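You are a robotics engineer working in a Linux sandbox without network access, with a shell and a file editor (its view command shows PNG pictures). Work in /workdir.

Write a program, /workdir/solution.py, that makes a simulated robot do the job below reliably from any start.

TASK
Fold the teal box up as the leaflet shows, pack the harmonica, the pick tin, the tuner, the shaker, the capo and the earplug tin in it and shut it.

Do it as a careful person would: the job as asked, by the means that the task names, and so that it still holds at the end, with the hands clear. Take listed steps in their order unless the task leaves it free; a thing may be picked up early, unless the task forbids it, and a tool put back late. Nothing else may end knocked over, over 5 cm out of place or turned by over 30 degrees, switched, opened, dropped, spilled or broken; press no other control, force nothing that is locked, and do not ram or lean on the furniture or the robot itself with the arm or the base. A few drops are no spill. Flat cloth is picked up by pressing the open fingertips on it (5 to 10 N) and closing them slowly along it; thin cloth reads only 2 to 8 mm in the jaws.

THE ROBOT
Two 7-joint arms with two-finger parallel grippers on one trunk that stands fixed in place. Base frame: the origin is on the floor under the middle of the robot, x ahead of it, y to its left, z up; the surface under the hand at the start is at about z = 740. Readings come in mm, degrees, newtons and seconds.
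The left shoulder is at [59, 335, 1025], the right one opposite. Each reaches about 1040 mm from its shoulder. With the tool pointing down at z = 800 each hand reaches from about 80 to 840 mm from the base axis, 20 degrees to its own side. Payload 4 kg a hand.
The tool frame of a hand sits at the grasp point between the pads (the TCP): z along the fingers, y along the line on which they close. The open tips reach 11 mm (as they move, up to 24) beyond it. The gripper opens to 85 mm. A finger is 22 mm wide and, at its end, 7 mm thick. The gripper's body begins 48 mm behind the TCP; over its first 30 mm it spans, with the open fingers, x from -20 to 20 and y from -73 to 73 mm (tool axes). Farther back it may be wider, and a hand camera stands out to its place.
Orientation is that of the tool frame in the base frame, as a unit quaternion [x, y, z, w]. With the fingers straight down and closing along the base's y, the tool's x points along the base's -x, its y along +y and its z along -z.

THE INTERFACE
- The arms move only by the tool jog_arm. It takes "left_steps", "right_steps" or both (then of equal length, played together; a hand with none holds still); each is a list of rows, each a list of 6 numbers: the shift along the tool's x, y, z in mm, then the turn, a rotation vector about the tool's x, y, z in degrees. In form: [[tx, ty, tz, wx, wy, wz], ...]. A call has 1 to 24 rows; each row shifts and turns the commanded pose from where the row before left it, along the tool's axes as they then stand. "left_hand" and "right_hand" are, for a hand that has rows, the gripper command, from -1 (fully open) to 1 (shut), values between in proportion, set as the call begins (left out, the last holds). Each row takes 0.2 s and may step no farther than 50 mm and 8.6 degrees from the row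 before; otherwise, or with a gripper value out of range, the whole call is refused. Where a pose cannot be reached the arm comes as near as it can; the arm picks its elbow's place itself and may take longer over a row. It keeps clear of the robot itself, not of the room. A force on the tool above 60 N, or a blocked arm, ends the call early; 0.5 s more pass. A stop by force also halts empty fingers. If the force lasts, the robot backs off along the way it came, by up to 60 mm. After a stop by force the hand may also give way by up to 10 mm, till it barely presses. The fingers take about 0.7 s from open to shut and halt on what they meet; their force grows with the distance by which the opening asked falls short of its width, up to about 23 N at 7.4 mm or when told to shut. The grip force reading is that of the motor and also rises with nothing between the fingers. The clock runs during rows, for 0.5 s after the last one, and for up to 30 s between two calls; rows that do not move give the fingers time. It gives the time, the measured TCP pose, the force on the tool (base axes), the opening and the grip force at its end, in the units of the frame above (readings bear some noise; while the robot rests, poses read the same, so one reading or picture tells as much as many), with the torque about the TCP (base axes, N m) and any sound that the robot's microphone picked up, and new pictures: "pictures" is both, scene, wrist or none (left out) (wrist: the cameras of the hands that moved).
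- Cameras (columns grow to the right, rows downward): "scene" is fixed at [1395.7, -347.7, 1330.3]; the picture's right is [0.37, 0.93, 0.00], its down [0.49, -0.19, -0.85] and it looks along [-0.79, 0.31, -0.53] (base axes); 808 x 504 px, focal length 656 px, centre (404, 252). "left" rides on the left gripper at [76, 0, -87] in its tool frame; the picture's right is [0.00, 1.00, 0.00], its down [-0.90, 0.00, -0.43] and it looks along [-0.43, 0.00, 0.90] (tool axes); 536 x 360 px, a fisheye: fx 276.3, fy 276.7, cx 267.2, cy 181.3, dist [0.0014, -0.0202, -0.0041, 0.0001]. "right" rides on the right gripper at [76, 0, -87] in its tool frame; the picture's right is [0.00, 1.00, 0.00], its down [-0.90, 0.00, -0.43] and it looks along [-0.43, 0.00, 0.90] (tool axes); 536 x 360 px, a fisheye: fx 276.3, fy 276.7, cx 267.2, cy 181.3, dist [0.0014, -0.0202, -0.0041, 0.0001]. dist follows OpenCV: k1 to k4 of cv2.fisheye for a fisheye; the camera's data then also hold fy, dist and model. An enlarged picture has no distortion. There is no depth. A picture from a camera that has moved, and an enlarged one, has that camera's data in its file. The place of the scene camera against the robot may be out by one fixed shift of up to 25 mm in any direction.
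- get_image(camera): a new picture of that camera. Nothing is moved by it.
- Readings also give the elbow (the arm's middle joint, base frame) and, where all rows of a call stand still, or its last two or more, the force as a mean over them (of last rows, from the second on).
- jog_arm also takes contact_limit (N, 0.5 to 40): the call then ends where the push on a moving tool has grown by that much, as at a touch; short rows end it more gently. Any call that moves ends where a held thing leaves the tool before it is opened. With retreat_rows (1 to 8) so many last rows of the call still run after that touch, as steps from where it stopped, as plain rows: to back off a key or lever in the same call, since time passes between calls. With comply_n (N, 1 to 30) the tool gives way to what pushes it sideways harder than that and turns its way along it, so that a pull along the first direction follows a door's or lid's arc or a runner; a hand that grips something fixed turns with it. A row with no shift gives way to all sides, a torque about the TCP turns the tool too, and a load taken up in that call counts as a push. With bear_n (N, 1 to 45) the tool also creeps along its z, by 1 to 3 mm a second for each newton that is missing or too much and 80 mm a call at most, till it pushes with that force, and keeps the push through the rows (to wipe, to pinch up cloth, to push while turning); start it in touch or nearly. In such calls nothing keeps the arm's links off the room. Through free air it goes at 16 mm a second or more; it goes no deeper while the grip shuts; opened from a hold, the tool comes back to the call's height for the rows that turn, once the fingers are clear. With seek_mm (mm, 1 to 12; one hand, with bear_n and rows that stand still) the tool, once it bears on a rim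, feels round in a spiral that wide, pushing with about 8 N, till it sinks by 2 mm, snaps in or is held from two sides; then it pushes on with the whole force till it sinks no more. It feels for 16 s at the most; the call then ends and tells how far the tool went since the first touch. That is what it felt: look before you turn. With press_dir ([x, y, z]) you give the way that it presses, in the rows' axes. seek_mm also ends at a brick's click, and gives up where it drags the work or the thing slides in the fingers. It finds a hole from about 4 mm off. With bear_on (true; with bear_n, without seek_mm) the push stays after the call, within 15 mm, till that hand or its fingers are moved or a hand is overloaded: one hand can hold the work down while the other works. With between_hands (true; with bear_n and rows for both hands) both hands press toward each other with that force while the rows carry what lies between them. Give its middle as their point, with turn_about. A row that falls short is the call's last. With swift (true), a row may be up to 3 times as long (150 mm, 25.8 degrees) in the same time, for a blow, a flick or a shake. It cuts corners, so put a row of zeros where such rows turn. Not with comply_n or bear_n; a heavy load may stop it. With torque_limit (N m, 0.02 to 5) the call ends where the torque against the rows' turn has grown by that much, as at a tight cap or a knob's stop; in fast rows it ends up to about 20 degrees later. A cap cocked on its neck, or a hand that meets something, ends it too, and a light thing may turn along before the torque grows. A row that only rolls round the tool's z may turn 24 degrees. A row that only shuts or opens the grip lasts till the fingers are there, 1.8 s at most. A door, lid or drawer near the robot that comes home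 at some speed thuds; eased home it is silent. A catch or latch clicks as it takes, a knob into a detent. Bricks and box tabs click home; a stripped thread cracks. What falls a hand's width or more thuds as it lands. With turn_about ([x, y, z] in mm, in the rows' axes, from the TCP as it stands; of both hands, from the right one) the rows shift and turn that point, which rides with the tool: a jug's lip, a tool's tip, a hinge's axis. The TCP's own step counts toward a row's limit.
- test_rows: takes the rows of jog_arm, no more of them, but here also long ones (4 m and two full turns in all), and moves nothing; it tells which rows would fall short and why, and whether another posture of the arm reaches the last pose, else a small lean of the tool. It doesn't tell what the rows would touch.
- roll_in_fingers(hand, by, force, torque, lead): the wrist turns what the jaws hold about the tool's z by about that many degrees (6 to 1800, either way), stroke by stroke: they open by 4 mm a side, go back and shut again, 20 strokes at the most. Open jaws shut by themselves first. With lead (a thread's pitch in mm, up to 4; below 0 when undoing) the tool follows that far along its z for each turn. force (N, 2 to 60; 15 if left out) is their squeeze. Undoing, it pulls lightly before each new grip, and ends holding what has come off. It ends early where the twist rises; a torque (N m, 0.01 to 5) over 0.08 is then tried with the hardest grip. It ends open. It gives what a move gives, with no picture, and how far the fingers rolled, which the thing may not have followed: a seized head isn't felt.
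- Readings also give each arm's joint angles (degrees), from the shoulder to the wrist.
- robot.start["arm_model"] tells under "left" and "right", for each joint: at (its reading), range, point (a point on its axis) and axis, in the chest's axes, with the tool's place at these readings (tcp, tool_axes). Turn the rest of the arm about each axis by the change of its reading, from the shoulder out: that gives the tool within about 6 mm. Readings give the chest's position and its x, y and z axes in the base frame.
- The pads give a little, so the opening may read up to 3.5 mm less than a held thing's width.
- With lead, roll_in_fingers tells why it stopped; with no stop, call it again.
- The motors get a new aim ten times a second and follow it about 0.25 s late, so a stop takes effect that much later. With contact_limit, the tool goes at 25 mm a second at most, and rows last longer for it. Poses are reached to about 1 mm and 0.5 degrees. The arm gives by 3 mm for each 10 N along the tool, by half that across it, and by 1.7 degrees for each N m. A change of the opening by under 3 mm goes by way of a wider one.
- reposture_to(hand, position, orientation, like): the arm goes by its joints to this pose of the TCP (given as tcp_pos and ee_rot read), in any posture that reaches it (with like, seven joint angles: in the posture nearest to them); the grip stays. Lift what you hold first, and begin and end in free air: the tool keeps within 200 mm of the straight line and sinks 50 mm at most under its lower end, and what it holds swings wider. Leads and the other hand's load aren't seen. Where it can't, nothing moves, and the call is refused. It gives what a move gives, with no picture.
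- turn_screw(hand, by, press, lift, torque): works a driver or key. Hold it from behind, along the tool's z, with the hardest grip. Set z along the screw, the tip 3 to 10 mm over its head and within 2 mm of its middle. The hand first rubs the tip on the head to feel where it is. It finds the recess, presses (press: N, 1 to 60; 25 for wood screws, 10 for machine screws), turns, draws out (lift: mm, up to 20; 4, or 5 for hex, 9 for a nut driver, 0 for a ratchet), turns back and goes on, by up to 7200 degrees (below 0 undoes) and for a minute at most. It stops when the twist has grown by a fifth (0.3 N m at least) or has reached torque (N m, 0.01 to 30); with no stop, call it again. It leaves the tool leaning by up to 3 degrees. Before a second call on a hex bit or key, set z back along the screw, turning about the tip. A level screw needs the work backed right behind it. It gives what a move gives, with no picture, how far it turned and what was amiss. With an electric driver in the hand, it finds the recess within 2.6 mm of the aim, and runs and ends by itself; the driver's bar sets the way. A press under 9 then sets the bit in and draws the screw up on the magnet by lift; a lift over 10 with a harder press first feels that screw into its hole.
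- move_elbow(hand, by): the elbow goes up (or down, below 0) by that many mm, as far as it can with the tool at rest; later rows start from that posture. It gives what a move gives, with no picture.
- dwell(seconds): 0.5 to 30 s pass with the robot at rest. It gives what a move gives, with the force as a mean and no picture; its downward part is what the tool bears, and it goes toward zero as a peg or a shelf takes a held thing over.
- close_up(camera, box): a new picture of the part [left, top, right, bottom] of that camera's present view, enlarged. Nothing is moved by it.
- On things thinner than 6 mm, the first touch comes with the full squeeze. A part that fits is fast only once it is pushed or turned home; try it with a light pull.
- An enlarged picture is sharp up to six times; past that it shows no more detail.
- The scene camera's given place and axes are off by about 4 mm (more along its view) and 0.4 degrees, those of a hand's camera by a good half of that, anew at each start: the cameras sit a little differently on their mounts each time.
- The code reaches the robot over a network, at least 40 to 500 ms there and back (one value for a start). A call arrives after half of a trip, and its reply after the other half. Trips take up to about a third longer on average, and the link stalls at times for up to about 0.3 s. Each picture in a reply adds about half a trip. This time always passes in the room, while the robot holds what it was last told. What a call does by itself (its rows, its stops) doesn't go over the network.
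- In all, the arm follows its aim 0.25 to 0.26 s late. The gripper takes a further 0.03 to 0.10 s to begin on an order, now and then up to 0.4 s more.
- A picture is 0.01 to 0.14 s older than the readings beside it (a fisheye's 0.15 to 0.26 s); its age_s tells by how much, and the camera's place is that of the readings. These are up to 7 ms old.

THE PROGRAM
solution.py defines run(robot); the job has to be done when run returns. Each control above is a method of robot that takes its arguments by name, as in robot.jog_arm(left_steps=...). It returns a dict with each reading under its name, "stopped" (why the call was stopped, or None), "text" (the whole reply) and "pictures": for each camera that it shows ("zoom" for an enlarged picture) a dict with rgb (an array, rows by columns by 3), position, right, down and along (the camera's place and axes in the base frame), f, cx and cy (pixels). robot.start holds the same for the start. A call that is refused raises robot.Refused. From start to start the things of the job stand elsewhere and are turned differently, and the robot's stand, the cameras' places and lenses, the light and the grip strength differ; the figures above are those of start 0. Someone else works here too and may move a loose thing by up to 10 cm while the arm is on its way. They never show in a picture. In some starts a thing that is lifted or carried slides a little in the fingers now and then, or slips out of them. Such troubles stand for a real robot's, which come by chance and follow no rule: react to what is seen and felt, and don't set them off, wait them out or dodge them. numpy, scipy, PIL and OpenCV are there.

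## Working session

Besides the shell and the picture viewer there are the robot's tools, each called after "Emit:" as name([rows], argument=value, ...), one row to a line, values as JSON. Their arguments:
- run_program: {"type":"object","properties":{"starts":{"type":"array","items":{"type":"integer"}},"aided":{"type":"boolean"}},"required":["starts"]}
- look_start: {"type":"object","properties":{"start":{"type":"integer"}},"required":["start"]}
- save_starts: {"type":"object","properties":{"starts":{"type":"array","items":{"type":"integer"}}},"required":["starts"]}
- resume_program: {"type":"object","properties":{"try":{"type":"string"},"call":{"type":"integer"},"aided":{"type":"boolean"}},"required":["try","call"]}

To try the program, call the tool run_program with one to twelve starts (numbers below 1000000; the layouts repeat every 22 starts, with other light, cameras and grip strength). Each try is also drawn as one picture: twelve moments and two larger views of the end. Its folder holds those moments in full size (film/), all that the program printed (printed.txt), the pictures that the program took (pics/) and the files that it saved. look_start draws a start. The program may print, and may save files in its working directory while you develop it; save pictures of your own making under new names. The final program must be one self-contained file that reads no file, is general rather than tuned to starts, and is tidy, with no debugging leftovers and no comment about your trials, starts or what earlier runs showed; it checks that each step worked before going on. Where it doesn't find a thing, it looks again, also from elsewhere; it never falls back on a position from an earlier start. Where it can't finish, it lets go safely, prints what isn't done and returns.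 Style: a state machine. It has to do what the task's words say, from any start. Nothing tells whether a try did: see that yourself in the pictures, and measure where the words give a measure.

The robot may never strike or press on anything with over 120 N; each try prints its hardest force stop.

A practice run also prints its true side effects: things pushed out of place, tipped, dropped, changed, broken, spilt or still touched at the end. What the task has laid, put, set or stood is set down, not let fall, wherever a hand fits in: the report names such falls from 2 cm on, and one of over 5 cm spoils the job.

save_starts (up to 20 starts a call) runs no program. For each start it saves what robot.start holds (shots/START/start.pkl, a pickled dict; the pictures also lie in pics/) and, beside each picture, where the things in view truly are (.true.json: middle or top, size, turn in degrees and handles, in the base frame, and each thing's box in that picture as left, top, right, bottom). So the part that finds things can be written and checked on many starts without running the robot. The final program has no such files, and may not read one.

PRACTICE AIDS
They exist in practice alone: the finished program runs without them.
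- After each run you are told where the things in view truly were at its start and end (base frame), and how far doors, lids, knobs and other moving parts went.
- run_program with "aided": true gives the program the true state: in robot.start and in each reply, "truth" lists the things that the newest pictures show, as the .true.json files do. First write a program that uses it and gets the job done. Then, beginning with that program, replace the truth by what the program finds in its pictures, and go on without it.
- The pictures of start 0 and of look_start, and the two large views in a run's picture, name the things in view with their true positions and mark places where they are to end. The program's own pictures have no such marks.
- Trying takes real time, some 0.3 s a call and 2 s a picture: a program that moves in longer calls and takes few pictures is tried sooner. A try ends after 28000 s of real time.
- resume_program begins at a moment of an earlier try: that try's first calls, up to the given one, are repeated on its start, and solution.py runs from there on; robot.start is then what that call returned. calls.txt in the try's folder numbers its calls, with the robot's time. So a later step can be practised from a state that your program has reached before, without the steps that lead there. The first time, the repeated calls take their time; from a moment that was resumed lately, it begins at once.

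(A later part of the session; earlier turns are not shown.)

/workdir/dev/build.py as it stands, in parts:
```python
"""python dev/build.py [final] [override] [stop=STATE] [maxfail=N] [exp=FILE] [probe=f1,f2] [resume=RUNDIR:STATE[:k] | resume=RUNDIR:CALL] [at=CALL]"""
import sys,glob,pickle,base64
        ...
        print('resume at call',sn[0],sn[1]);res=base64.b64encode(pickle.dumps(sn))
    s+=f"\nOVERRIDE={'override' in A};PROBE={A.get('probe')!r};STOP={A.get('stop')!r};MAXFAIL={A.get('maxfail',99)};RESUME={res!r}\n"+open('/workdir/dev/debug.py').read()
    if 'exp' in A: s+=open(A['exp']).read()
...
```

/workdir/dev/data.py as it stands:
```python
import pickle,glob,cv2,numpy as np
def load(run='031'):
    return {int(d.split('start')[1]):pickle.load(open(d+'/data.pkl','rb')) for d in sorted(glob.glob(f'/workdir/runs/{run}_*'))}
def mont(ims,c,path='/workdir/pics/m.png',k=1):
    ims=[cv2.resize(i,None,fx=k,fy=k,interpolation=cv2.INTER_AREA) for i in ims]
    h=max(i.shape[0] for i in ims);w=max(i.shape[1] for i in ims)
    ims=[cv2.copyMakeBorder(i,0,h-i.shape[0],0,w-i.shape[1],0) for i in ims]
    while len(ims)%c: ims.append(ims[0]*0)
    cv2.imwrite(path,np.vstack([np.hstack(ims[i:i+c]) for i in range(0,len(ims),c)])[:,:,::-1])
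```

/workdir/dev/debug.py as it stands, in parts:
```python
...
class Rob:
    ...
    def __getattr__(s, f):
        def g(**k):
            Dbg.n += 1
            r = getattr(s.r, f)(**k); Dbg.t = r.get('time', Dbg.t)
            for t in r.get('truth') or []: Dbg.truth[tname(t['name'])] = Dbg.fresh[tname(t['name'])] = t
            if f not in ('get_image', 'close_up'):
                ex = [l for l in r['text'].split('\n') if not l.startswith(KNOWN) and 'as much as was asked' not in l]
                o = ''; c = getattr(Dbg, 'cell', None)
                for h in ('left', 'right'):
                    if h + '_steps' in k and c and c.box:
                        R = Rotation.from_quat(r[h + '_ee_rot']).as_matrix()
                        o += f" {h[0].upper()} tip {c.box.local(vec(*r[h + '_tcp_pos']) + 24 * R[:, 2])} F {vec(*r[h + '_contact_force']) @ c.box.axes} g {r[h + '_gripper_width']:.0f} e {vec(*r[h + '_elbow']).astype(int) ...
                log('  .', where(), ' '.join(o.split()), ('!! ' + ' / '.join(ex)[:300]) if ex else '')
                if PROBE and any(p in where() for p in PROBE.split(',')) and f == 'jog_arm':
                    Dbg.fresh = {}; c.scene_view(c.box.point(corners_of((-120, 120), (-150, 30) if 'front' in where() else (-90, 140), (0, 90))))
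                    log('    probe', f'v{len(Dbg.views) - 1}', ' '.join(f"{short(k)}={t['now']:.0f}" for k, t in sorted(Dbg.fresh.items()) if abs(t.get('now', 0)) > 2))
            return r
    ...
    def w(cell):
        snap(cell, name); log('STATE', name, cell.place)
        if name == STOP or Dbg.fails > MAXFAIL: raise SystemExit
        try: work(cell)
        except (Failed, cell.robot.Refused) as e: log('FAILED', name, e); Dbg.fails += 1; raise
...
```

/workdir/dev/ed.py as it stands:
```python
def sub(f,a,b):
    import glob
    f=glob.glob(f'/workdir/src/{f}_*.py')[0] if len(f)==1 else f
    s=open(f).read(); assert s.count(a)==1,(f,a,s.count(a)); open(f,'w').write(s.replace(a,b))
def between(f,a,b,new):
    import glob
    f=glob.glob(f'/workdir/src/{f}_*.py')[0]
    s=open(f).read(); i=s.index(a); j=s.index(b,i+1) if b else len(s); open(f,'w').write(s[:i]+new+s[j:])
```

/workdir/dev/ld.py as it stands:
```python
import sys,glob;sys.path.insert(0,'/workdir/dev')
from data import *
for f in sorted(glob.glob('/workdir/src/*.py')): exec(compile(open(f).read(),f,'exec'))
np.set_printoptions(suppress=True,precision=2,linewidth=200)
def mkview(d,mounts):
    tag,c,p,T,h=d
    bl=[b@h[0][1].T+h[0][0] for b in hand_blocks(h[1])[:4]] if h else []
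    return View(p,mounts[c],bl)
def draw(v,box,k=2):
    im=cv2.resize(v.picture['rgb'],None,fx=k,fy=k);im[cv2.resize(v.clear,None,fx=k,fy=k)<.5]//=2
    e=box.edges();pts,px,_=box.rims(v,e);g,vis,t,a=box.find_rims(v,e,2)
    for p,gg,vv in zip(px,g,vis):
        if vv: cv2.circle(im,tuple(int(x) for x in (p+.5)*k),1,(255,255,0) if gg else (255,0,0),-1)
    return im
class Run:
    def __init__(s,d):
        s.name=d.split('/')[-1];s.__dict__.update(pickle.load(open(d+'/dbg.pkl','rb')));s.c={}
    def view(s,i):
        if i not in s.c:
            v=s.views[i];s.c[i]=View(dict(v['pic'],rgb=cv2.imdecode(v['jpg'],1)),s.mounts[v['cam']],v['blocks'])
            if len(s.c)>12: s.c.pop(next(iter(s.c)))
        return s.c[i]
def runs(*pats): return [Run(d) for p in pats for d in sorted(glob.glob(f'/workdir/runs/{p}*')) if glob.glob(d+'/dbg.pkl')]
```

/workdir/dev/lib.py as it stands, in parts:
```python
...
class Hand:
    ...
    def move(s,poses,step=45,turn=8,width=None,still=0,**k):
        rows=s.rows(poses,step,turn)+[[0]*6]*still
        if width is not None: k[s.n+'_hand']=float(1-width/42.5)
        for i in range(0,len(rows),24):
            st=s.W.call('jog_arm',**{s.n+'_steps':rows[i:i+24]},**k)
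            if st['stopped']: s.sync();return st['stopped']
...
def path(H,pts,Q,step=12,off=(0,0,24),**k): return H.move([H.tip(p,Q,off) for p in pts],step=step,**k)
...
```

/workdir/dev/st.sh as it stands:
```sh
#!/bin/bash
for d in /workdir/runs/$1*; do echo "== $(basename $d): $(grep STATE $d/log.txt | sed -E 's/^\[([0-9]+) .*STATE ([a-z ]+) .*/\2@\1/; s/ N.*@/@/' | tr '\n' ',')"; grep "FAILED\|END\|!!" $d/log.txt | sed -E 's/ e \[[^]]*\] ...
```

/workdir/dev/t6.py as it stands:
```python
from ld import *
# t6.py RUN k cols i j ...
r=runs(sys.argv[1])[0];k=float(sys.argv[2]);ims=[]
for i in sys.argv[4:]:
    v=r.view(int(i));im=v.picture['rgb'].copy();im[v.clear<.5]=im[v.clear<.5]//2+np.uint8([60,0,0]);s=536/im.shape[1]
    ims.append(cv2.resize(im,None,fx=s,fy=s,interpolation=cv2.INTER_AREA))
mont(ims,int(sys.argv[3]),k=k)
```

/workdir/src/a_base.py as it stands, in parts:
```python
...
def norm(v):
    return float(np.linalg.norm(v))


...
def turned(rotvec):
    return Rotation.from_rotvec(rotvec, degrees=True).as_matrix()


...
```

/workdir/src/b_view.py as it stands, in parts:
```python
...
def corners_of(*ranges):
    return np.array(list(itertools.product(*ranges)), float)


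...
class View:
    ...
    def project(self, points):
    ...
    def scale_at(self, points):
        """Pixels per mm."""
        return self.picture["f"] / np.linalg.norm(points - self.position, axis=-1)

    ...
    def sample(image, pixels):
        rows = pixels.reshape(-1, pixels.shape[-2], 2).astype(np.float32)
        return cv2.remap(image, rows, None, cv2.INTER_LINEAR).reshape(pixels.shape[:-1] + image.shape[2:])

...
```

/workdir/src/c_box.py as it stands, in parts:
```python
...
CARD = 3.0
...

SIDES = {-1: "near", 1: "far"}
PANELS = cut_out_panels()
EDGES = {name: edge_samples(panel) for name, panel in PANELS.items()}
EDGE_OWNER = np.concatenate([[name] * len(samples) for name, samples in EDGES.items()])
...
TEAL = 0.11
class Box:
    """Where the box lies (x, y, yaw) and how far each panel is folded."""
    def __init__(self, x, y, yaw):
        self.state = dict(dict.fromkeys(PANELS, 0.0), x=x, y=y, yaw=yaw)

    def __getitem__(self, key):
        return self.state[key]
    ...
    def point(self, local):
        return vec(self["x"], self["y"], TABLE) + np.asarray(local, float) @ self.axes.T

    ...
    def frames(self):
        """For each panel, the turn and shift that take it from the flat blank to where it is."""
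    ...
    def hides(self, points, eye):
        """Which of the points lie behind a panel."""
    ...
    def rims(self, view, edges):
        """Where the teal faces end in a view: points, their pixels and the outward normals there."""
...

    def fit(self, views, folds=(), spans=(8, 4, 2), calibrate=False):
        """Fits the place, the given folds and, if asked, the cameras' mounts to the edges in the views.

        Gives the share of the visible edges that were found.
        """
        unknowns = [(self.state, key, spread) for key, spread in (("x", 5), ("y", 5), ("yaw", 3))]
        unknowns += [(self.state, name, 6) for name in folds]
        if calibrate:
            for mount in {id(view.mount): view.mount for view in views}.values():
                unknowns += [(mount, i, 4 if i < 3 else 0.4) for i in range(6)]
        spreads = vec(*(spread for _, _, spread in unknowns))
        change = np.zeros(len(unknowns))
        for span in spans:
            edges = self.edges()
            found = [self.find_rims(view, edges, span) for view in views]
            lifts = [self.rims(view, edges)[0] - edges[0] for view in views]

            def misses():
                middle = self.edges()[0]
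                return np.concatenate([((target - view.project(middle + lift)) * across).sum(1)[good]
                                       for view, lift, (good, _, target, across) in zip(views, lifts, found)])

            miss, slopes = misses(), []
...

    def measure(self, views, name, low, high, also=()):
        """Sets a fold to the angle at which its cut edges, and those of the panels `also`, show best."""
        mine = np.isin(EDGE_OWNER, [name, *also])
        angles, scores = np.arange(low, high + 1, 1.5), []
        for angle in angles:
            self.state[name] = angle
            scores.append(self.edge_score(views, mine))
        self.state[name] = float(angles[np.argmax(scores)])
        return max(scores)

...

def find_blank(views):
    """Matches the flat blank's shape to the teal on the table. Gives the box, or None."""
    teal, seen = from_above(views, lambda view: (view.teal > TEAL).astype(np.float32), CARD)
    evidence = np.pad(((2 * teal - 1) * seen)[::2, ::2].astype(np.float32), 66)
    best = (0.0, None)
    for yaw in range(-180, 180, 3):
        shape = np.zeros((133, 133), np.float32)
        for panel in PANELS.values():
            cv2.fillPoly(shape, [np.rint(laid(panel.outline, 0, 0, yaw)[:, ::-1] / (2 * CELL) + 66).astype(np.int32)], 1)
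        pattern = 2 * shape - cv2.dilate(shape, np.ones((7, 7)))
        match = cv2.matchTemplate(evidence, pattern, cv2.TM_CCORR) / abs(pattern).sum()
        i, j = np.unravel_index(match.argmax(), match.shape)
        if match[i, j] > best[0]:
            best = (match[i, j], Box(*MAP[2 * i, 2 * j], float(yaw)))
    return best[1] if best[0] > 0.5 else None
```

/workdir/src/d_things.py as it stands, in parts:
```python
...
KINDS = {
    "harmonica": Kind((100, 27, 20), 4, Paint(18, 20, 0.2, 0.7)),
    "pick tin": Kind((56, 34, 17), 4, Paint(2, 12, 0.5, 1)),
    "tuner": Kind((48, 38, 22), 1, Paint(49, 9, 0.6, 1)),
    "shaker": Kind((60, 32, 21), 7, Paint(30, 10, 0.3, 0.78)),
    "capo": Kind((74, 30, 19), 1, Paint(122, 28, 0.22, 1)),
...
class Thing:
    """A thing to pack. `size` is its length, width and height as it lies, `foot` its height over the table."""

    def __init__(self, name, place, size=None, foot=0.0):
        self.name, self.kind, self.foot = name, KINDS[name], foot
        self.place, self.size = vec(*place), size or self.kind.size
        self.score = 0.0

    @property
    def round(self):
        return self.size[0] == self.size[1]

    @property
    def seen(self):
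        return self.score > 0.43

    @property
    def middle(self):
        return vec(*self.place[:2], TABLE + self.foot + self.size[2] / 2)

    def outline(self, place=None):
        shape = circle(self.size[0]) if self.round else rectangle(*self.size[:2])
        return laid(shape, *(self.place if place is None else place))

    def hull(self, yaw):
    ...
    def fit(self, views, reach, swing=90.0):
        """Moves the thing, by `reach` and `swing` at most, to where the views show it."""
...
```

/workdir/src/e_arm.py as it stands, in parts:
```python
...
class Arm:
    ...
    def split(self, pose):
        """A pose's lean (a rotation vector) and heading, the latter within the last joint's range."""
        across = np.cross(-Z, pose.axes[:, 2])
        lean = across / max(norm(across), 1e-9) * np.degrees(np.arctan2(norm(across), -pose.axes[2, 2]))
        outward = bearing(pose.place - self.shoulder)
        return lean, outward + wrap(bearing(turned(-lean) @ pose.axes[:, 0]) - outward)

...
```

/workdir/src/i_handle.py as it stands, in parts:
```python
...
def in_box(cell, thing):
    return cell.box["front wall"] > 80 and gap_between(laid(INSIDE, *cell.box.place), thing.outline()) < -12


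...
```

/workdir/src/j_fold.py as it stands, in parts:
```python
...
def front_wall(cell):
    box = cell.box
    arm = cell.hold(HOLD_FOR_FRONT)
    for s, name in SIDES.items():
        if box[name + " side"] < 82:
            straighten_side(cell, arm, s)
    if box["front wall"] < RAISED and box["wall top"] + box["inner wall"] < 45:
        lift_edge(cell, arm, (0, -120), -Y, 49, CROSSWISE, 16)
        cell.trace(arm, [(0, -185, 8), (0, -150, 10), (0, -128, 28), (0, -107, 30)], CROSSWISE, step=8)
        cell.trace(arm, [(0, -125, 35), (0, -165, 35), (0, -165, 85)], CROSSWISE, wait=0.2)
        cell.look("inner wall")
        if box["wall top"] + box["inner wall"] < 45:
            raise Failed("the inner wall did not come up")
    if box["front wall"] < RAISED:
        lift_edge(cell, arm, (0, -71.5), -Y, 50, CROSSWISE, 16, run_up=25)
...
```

View /workdir/pics/m.png

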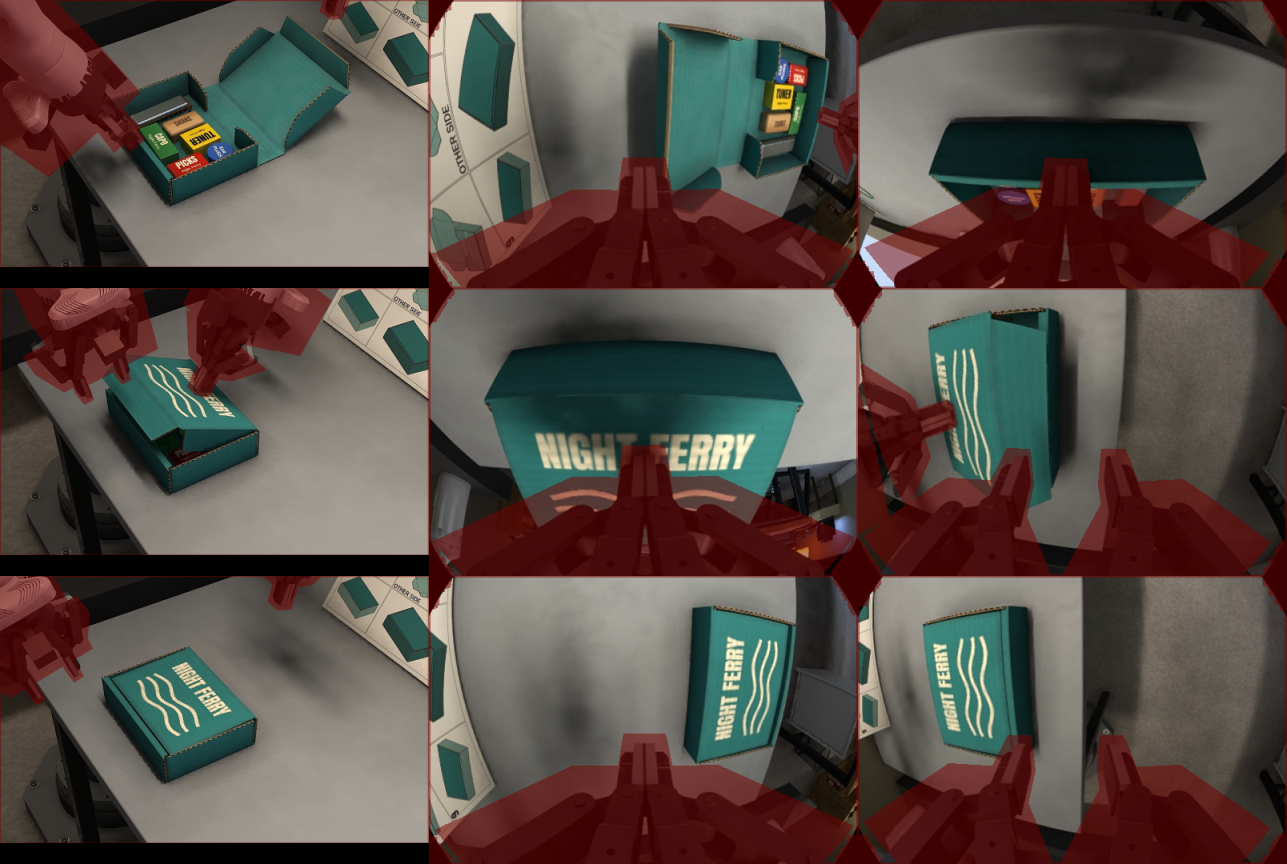

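```bash
cd /workdir
python - <<'EOF'
import sys;sys.path.insert(0,'dev')
from ed import *
between('c','    def fit(self, views, folds','        unknowns = [(self.state, key','''    def fit(self, views, folds=(), spans=(8, 4, 2), calibrate=False, chosen=slice(None)):
        """Fits the place, the given folds and, if asked, the cameras' mounts to the chosen edges in the views.

        Gives the share of the visible edges that were found.
        """
''')
sub('c','''            edges = self.edges()
            found =''','''            edges = self.edges()[:, chosen]
            found =''')
sub('c','middle = self.edges()[0]','middle = self.edges()[0, chosen]')
between('c','    def measure(self','def find_blank','''    def evidence(self, views, chosen, shifts=np.zeros((1, 3)), slack=0.8):
        """For each shift of the box, how strongly the views speak for the chosen edges; below 0, against."""
        edges, total = self.edges()[:, chosen], 0.0
        for view in views:
            points, _, across = self.rims(view, edges)
            pixels = view.project(points + shifts[:, None])
            across = across * np.maximum(1.3, slack * view.scale_at(points))[:, None]
            inside, outside = view.sample(view.teal, pixels - across), view.sample(view.teal, pixels + across)
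            plain = (inside > TEAL) * ((inside - outside) / (0.6 * inside.clip(TEAL))).clip(0, 1)
            total = total + ((plain - 0.25) * view.sample(view.clear, pixels)) @ ~self.hides(points, view.position)
        return total

    def cover(self, view):
        """The teal area that the box's silhouette covers in a view, less the other area, in square mm."""
        silhouette = np.zeros(view.clear.shape, np.uint8)
        for name, (axes, origin) in self.frames().items():
            cv2.fillPoly(silhouette, [np.rint(view.project(origin + FACES[name] @ axes.T)).astype(np.int32)], 1)
        inside = silhouette > 0
        return view.clear[inside] @ np.sign(view.teal[inside] - TEAL) / view.scale_at(self.point((0, 0, 0))) ** 2

    def search(self, views, chosen, reach, swing):
        """Moves the box, by `reach` and `swing` at most, to about where the chosen edges show."""
        steps = np.arange(-reach, reach + 1, 6)
        shifts, yaws, scores = corners_of(steps, steps, [0]), self["yaw"] + np.arange(-swing, swing + 1, 2.5), []
        for yaw in yaws:
            self.state["yaw"] = yaw
            scores.append(self.evidence(views, chosen, shifts, 6) - 0.05 * np.linalg.norm(shifts, axis=1))
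        i, j = np.unravel_index(np.argmax(scores), np.shape(scores))
        self.state.update(x=self["x"] + shifts[j, 0], y=self["y"] + shifts[j, 1], yaw=yaws[i])

    def measure(self, views, name):
        """Sets a fold to the angle that the views speak for most."""
        chosen, expected = np.isin(EDGE_OWNER, [name] if PANELS[name].cut else beyond(name)), self[name]

        def score(angle):
            self.state[name] = angle
            if name == "wall top":
                self.state["inner wall"] = np.interp(angle, (0, 60, 90), (0, 43, 90))
            area = 0 if PANELS[name].cut else sum(map(self.cover, views))
            return self.evidence(views, chosen)[0] + area / 100 - 0.01 * abs(angle - expected)

        score(max(np.arange(-30 * name.endswith("ear"), 106, 1.0 if name == "lid" else 1.5), key=score))

    def track(self, views, changed, reach=24):
        """Follows the box in new views; the folds `changed` may have moved far. Tells whether it was found."""
        known = dict(self.state)
        steady = ~np.isin(EDGE_OWNER, [part for name in changed for part in beyond(name)])
        steady |= steady.sum() < 40
        for far in (reach, 120):
            self.search(views, steady, far, 2.5 * (far // 6))
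            self.fit(views, chosen=steady)
            for name in changed:
                self.measure(views, name)
            self.share = self.fit(views, [name for name in self.loose if abs(self[name]) > 3], (6, 3, 2))
            if self.share > 0.45:
                return True
            self.state = dict(known)
        return False


''')
sub('c','''    @property
    def axes(self):
        return turned(self["yaw"] * Z)
''','''    @property
    def axes(self):
        return turned(self["yaw"] * Z)

    @property
    def loose(self):
        """The folds that can still move."""
        return [name for name in list(PANELS)[1:] if not (self.locked and name in TRAY)]
''')
sub('c','''x=x, y=y, yaw=yaw)
''','''x=x, y=y, yaw=yaw)
        self.locked = False     # whether the front wall's tabs are home
''')
sub('c','''SIDES = {-1''','''def face_points(panel):
    """A panel's outline in steps that are short enough for a fisheye picture."""
    outline = np.c_[panel.outline, np.full(len(panel.outline), CARD / 2)]
    return np.linspace(outline, np.roll(outline, -1, 0), 6, endpoint=False, axis=1).reshape(-1, 3)


def beyond(name):
    """A panel and all that hang on it."""
    return [name] + [part for child, panel in PANELS.items() if panel.parent == name for part in beyond(child)]


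SIDES = {-1''')
sub('c','''EDGES = {name''','''TRAY = beyond("front wall") + [f"{name} {part}" for name in SIDES.values() for part in ("side", "front ear")]
FACES = {name: face_points(panel) for name, panel in PANELS.items()}
EDGES = {name''')
D='/workdir/dev/debug.py'
sub(D,"for t in r.get('truth') or []: Dbg","for t in [t for t in r.get('truth') or [] if t['name'].startswith('teal box') or t['name'] in KINDS]: Dbg")
EOF
cd dev; cat > t7.py <<'EOF'
from ld import *
import time
from multiprocessing import Pool
cv2.setNumThreads(1)
def short(n): return ''.join(w[0] for w in n.replace('wing','Wing').split()) if n in PANELS else n
def job(d):
    r=Run(d);out=[r.name];box=None;prev=None;sh=[];tt=0
    for L in r.looks:
        B={k:v for k,v in L['before'].items() if k in PANELS or k in('x','y','yaw')}
        if box is None: box=Box(0,0,0);box.state=dict(B)
        else: box.state.update({k:v for k,v in B.items() if abs(v-prev[k])>1e-6})
        T={k:v for k,v in L['truth'].items() if k in B};prev=dict(L['after'],**T) if L.get('override',True) else L['after']
        ch=list(L['args'][0]);box.locked=box['wall top']>80 and 'front wall' not in ch[:1] or (len(ch)>8 and box['wall top']>80)
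        if 'override' not in L:
            if ch==['inner wall']: ch=['front wall','wall top']
            if len(ch)==1 and ch[0].endswith('side'): ch=beyond(ch[0])
            if len(ch)>8: ch=[c for c in box.loose if c!='inner wall']
        vs=[r.view(i) for i in L['views']];t0=time.process_time()
        ok=box.track(vs,ch,*([48] if 'centre' in L['where'] else []));tt+=time.process_time()-t0;sh.append(box.share)
        bad=[f"{short(k)}={box[k]:.0f}({v:.0f})" for k,v in T.items() if abs(box[k]-v)>(1.6 if k not in PANELS else 4)]
        if bad or not ok: out.append(f"  {L['n']} v{L['views'][0]} {L['where'][:22]} {[short(c) for c in ch][:3]} {ok} {box.share:.2f} "+' '.join(bad))
        if not ok or any(abs(box[k]-v)>12 for k,v in T.items()): box.state.update(T)
    return '\n'.join(out)+f'\n  n={len(sh)} share {np.sort(sh)[:3]} time {tt:.0f}'
for o in Pool(2).imap(job,[d for p in sys.argv[1:] for d in sorted(glob.glob(f'/workdir/runs/{p}*'))]): print(o,flush=True)
EOF
OMP_NUM_THREADS=1 python t7.py 036
```

```text
036_start44
  225 v65 front_wall/look/track ['fw', 'wt'] True 0.90 fw=5(14) iw=29(23)
  240 v68 front_wall/look/track ['fw'] True 0.93 iw=27(23)
  538 v158 pack/look/track [] True 0.73 nbe=96(90)
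  571 v170 shut/bring_lid_over/cr ['l'] True 0.77 l=28(67)
  582 v173 shut/bring_lid_over/lo ['l'] True 0.63 nbe=84(90)
  599 v176 shut/look/track ['l'] True 0.73 f=90(85) l=102(95) nbe=85(90)
  n=32 share [0.6  0.63 0.64] time 14
036_start49
  251 v76 front_wall/look/track ['fw', 'wt'] True 0.85 fw=3(12) iw=29(24)
  266 v79 front_wall/look/track ['fw'] True 0.90 iw=28(24)
  287 v82 front_wall/look/track ['fw'] True 0.82 ffe=85(91)
  297 v85 lid_flaps/crease/hold/ [] True 0.86 ffe=85(90)
  358 v99 pack/look/track [] True 0.75 ffe=85(90)
  381 v107 pack/look/track [] True 0.76 ffe=85(90) nW=88(92)
  406 v117 pack/look/track [] True 0.79 ffe=85(90)
  433 v126 pack/look/track [] True 0.78 ffe=85(90)
  n=30 share [0.75 0.76 0.78] time 13
036_start56
  117 v35 sides/crease/fold_side ['ns', 'nfe', 'nbe'] True 0.63 ns=18(28) nfe=5(0)
  222 v65 front_wall/look/track ['fw', 'wt'] True 0.88 fw=2(12)
  259 v71 front_wall/look/track ['fw'] True 0.76 ffe=85(91)
  269 v74 lid_flaps/crease/hold/ [] True 0.78 ffe=85(90)
  335 v88 look_again/track ['bw', 'l', 'f'] True 0.81 ffe=85(90)
  n=25 share [0.63 0.65 0.65] time 21
036_start60
  220 v65 front_wall/look/track ['fw', 'wt'] True 0.91 fw=5(12)
  254 v71 front_wall/look/track ['fw'] True 0.77 wt=90(86)
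  263 v74 lid_flaps/crease/hold/ [] True 0.86 wt=90(86)
  332 v91 pack/look/track [] True 0.60 wt=90(86)
  359 v100 pack/look/track [] True 0.46 wt=90(86)
  388 v110 look_again/track ['bw', 'l', 'f'] True 0.71 wt=90(86)
  392 v110 look_again/track ['bw', 'l', 'f'] True 0.72 wt=90(86)
  n=25 share [0.46 0.6  0.71] time 16
```

```bash
cd /workdir; ls; ls src dev runs | head -120; wc -l src/*.py
```

```text
__pycache__
dev
pics
runs
shots
solution.py
src
start0
dev:
build.py
cam.py
collect.py
data.py
debug.py
e1.py
e10.py
e11.py
e12.py
e13.py
e14.py
e15.py
e16.py
e17.py
e18.py
e19.py
e2.py
e20.py
e3.py
e4.py
e5.py
e6.py
e7.py
e8.py
e9.py
ed.py
geo.py
lay.py
ld.py
lg.sh
lib.py
mk.sh
mont.py
mounts.pkl
pack.py
pack2.py
st.sh
summ.py
t1.py
t2.py
t3.py
t4.py
t5.py
t6.py
t7.py
x1.py

runs:
003_start0
004_start0
005_start0
006_start0
007_start0
008_start0
009_start0
010_start0
011_start0
012_start0
013_start19
014_start19
015_start19
016_start19
017_start19
018_start19
019_start19
020_start19
021_start19
022_start19
023_start19
024_start19
025_start19
026_start12
026_start19
026_start3
026_start7
027_start19
028_start19
029_start19
030_start19
031_start22
031_start23
031_start27
031_start30
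031_start31
031_start33
031_start35
031_start37
031_start38
031_start39
031_start40
031_start43
032_start0
032_start12
032_start16
032_start19
033_start19
034_start19
035_start44
035_start49
035_start56
035_start60
036_start44
036_start49
036_start56
036_start60

src:
a_base.py
b_view.py
c_box.py
d_things.py
e_arm.py
f_plan.py
g_cell.py
h_find.py
i_handle.py
j_fold.py
k_shut.py
l_machine.py
  104 src/a_base.py
  102 src/b_view.py
  272 src/c_box.py
  171 src/d_things.py
  148 src/e_arm.py
   82 src/f_plan.py
  120 src/g_cell.py
   69 src/h_find.py
  214 src/i_handle.py
  200 src/j_fold.py
   86 src/k_shut.py
   51 src/l_machine.py
 1619 total
```

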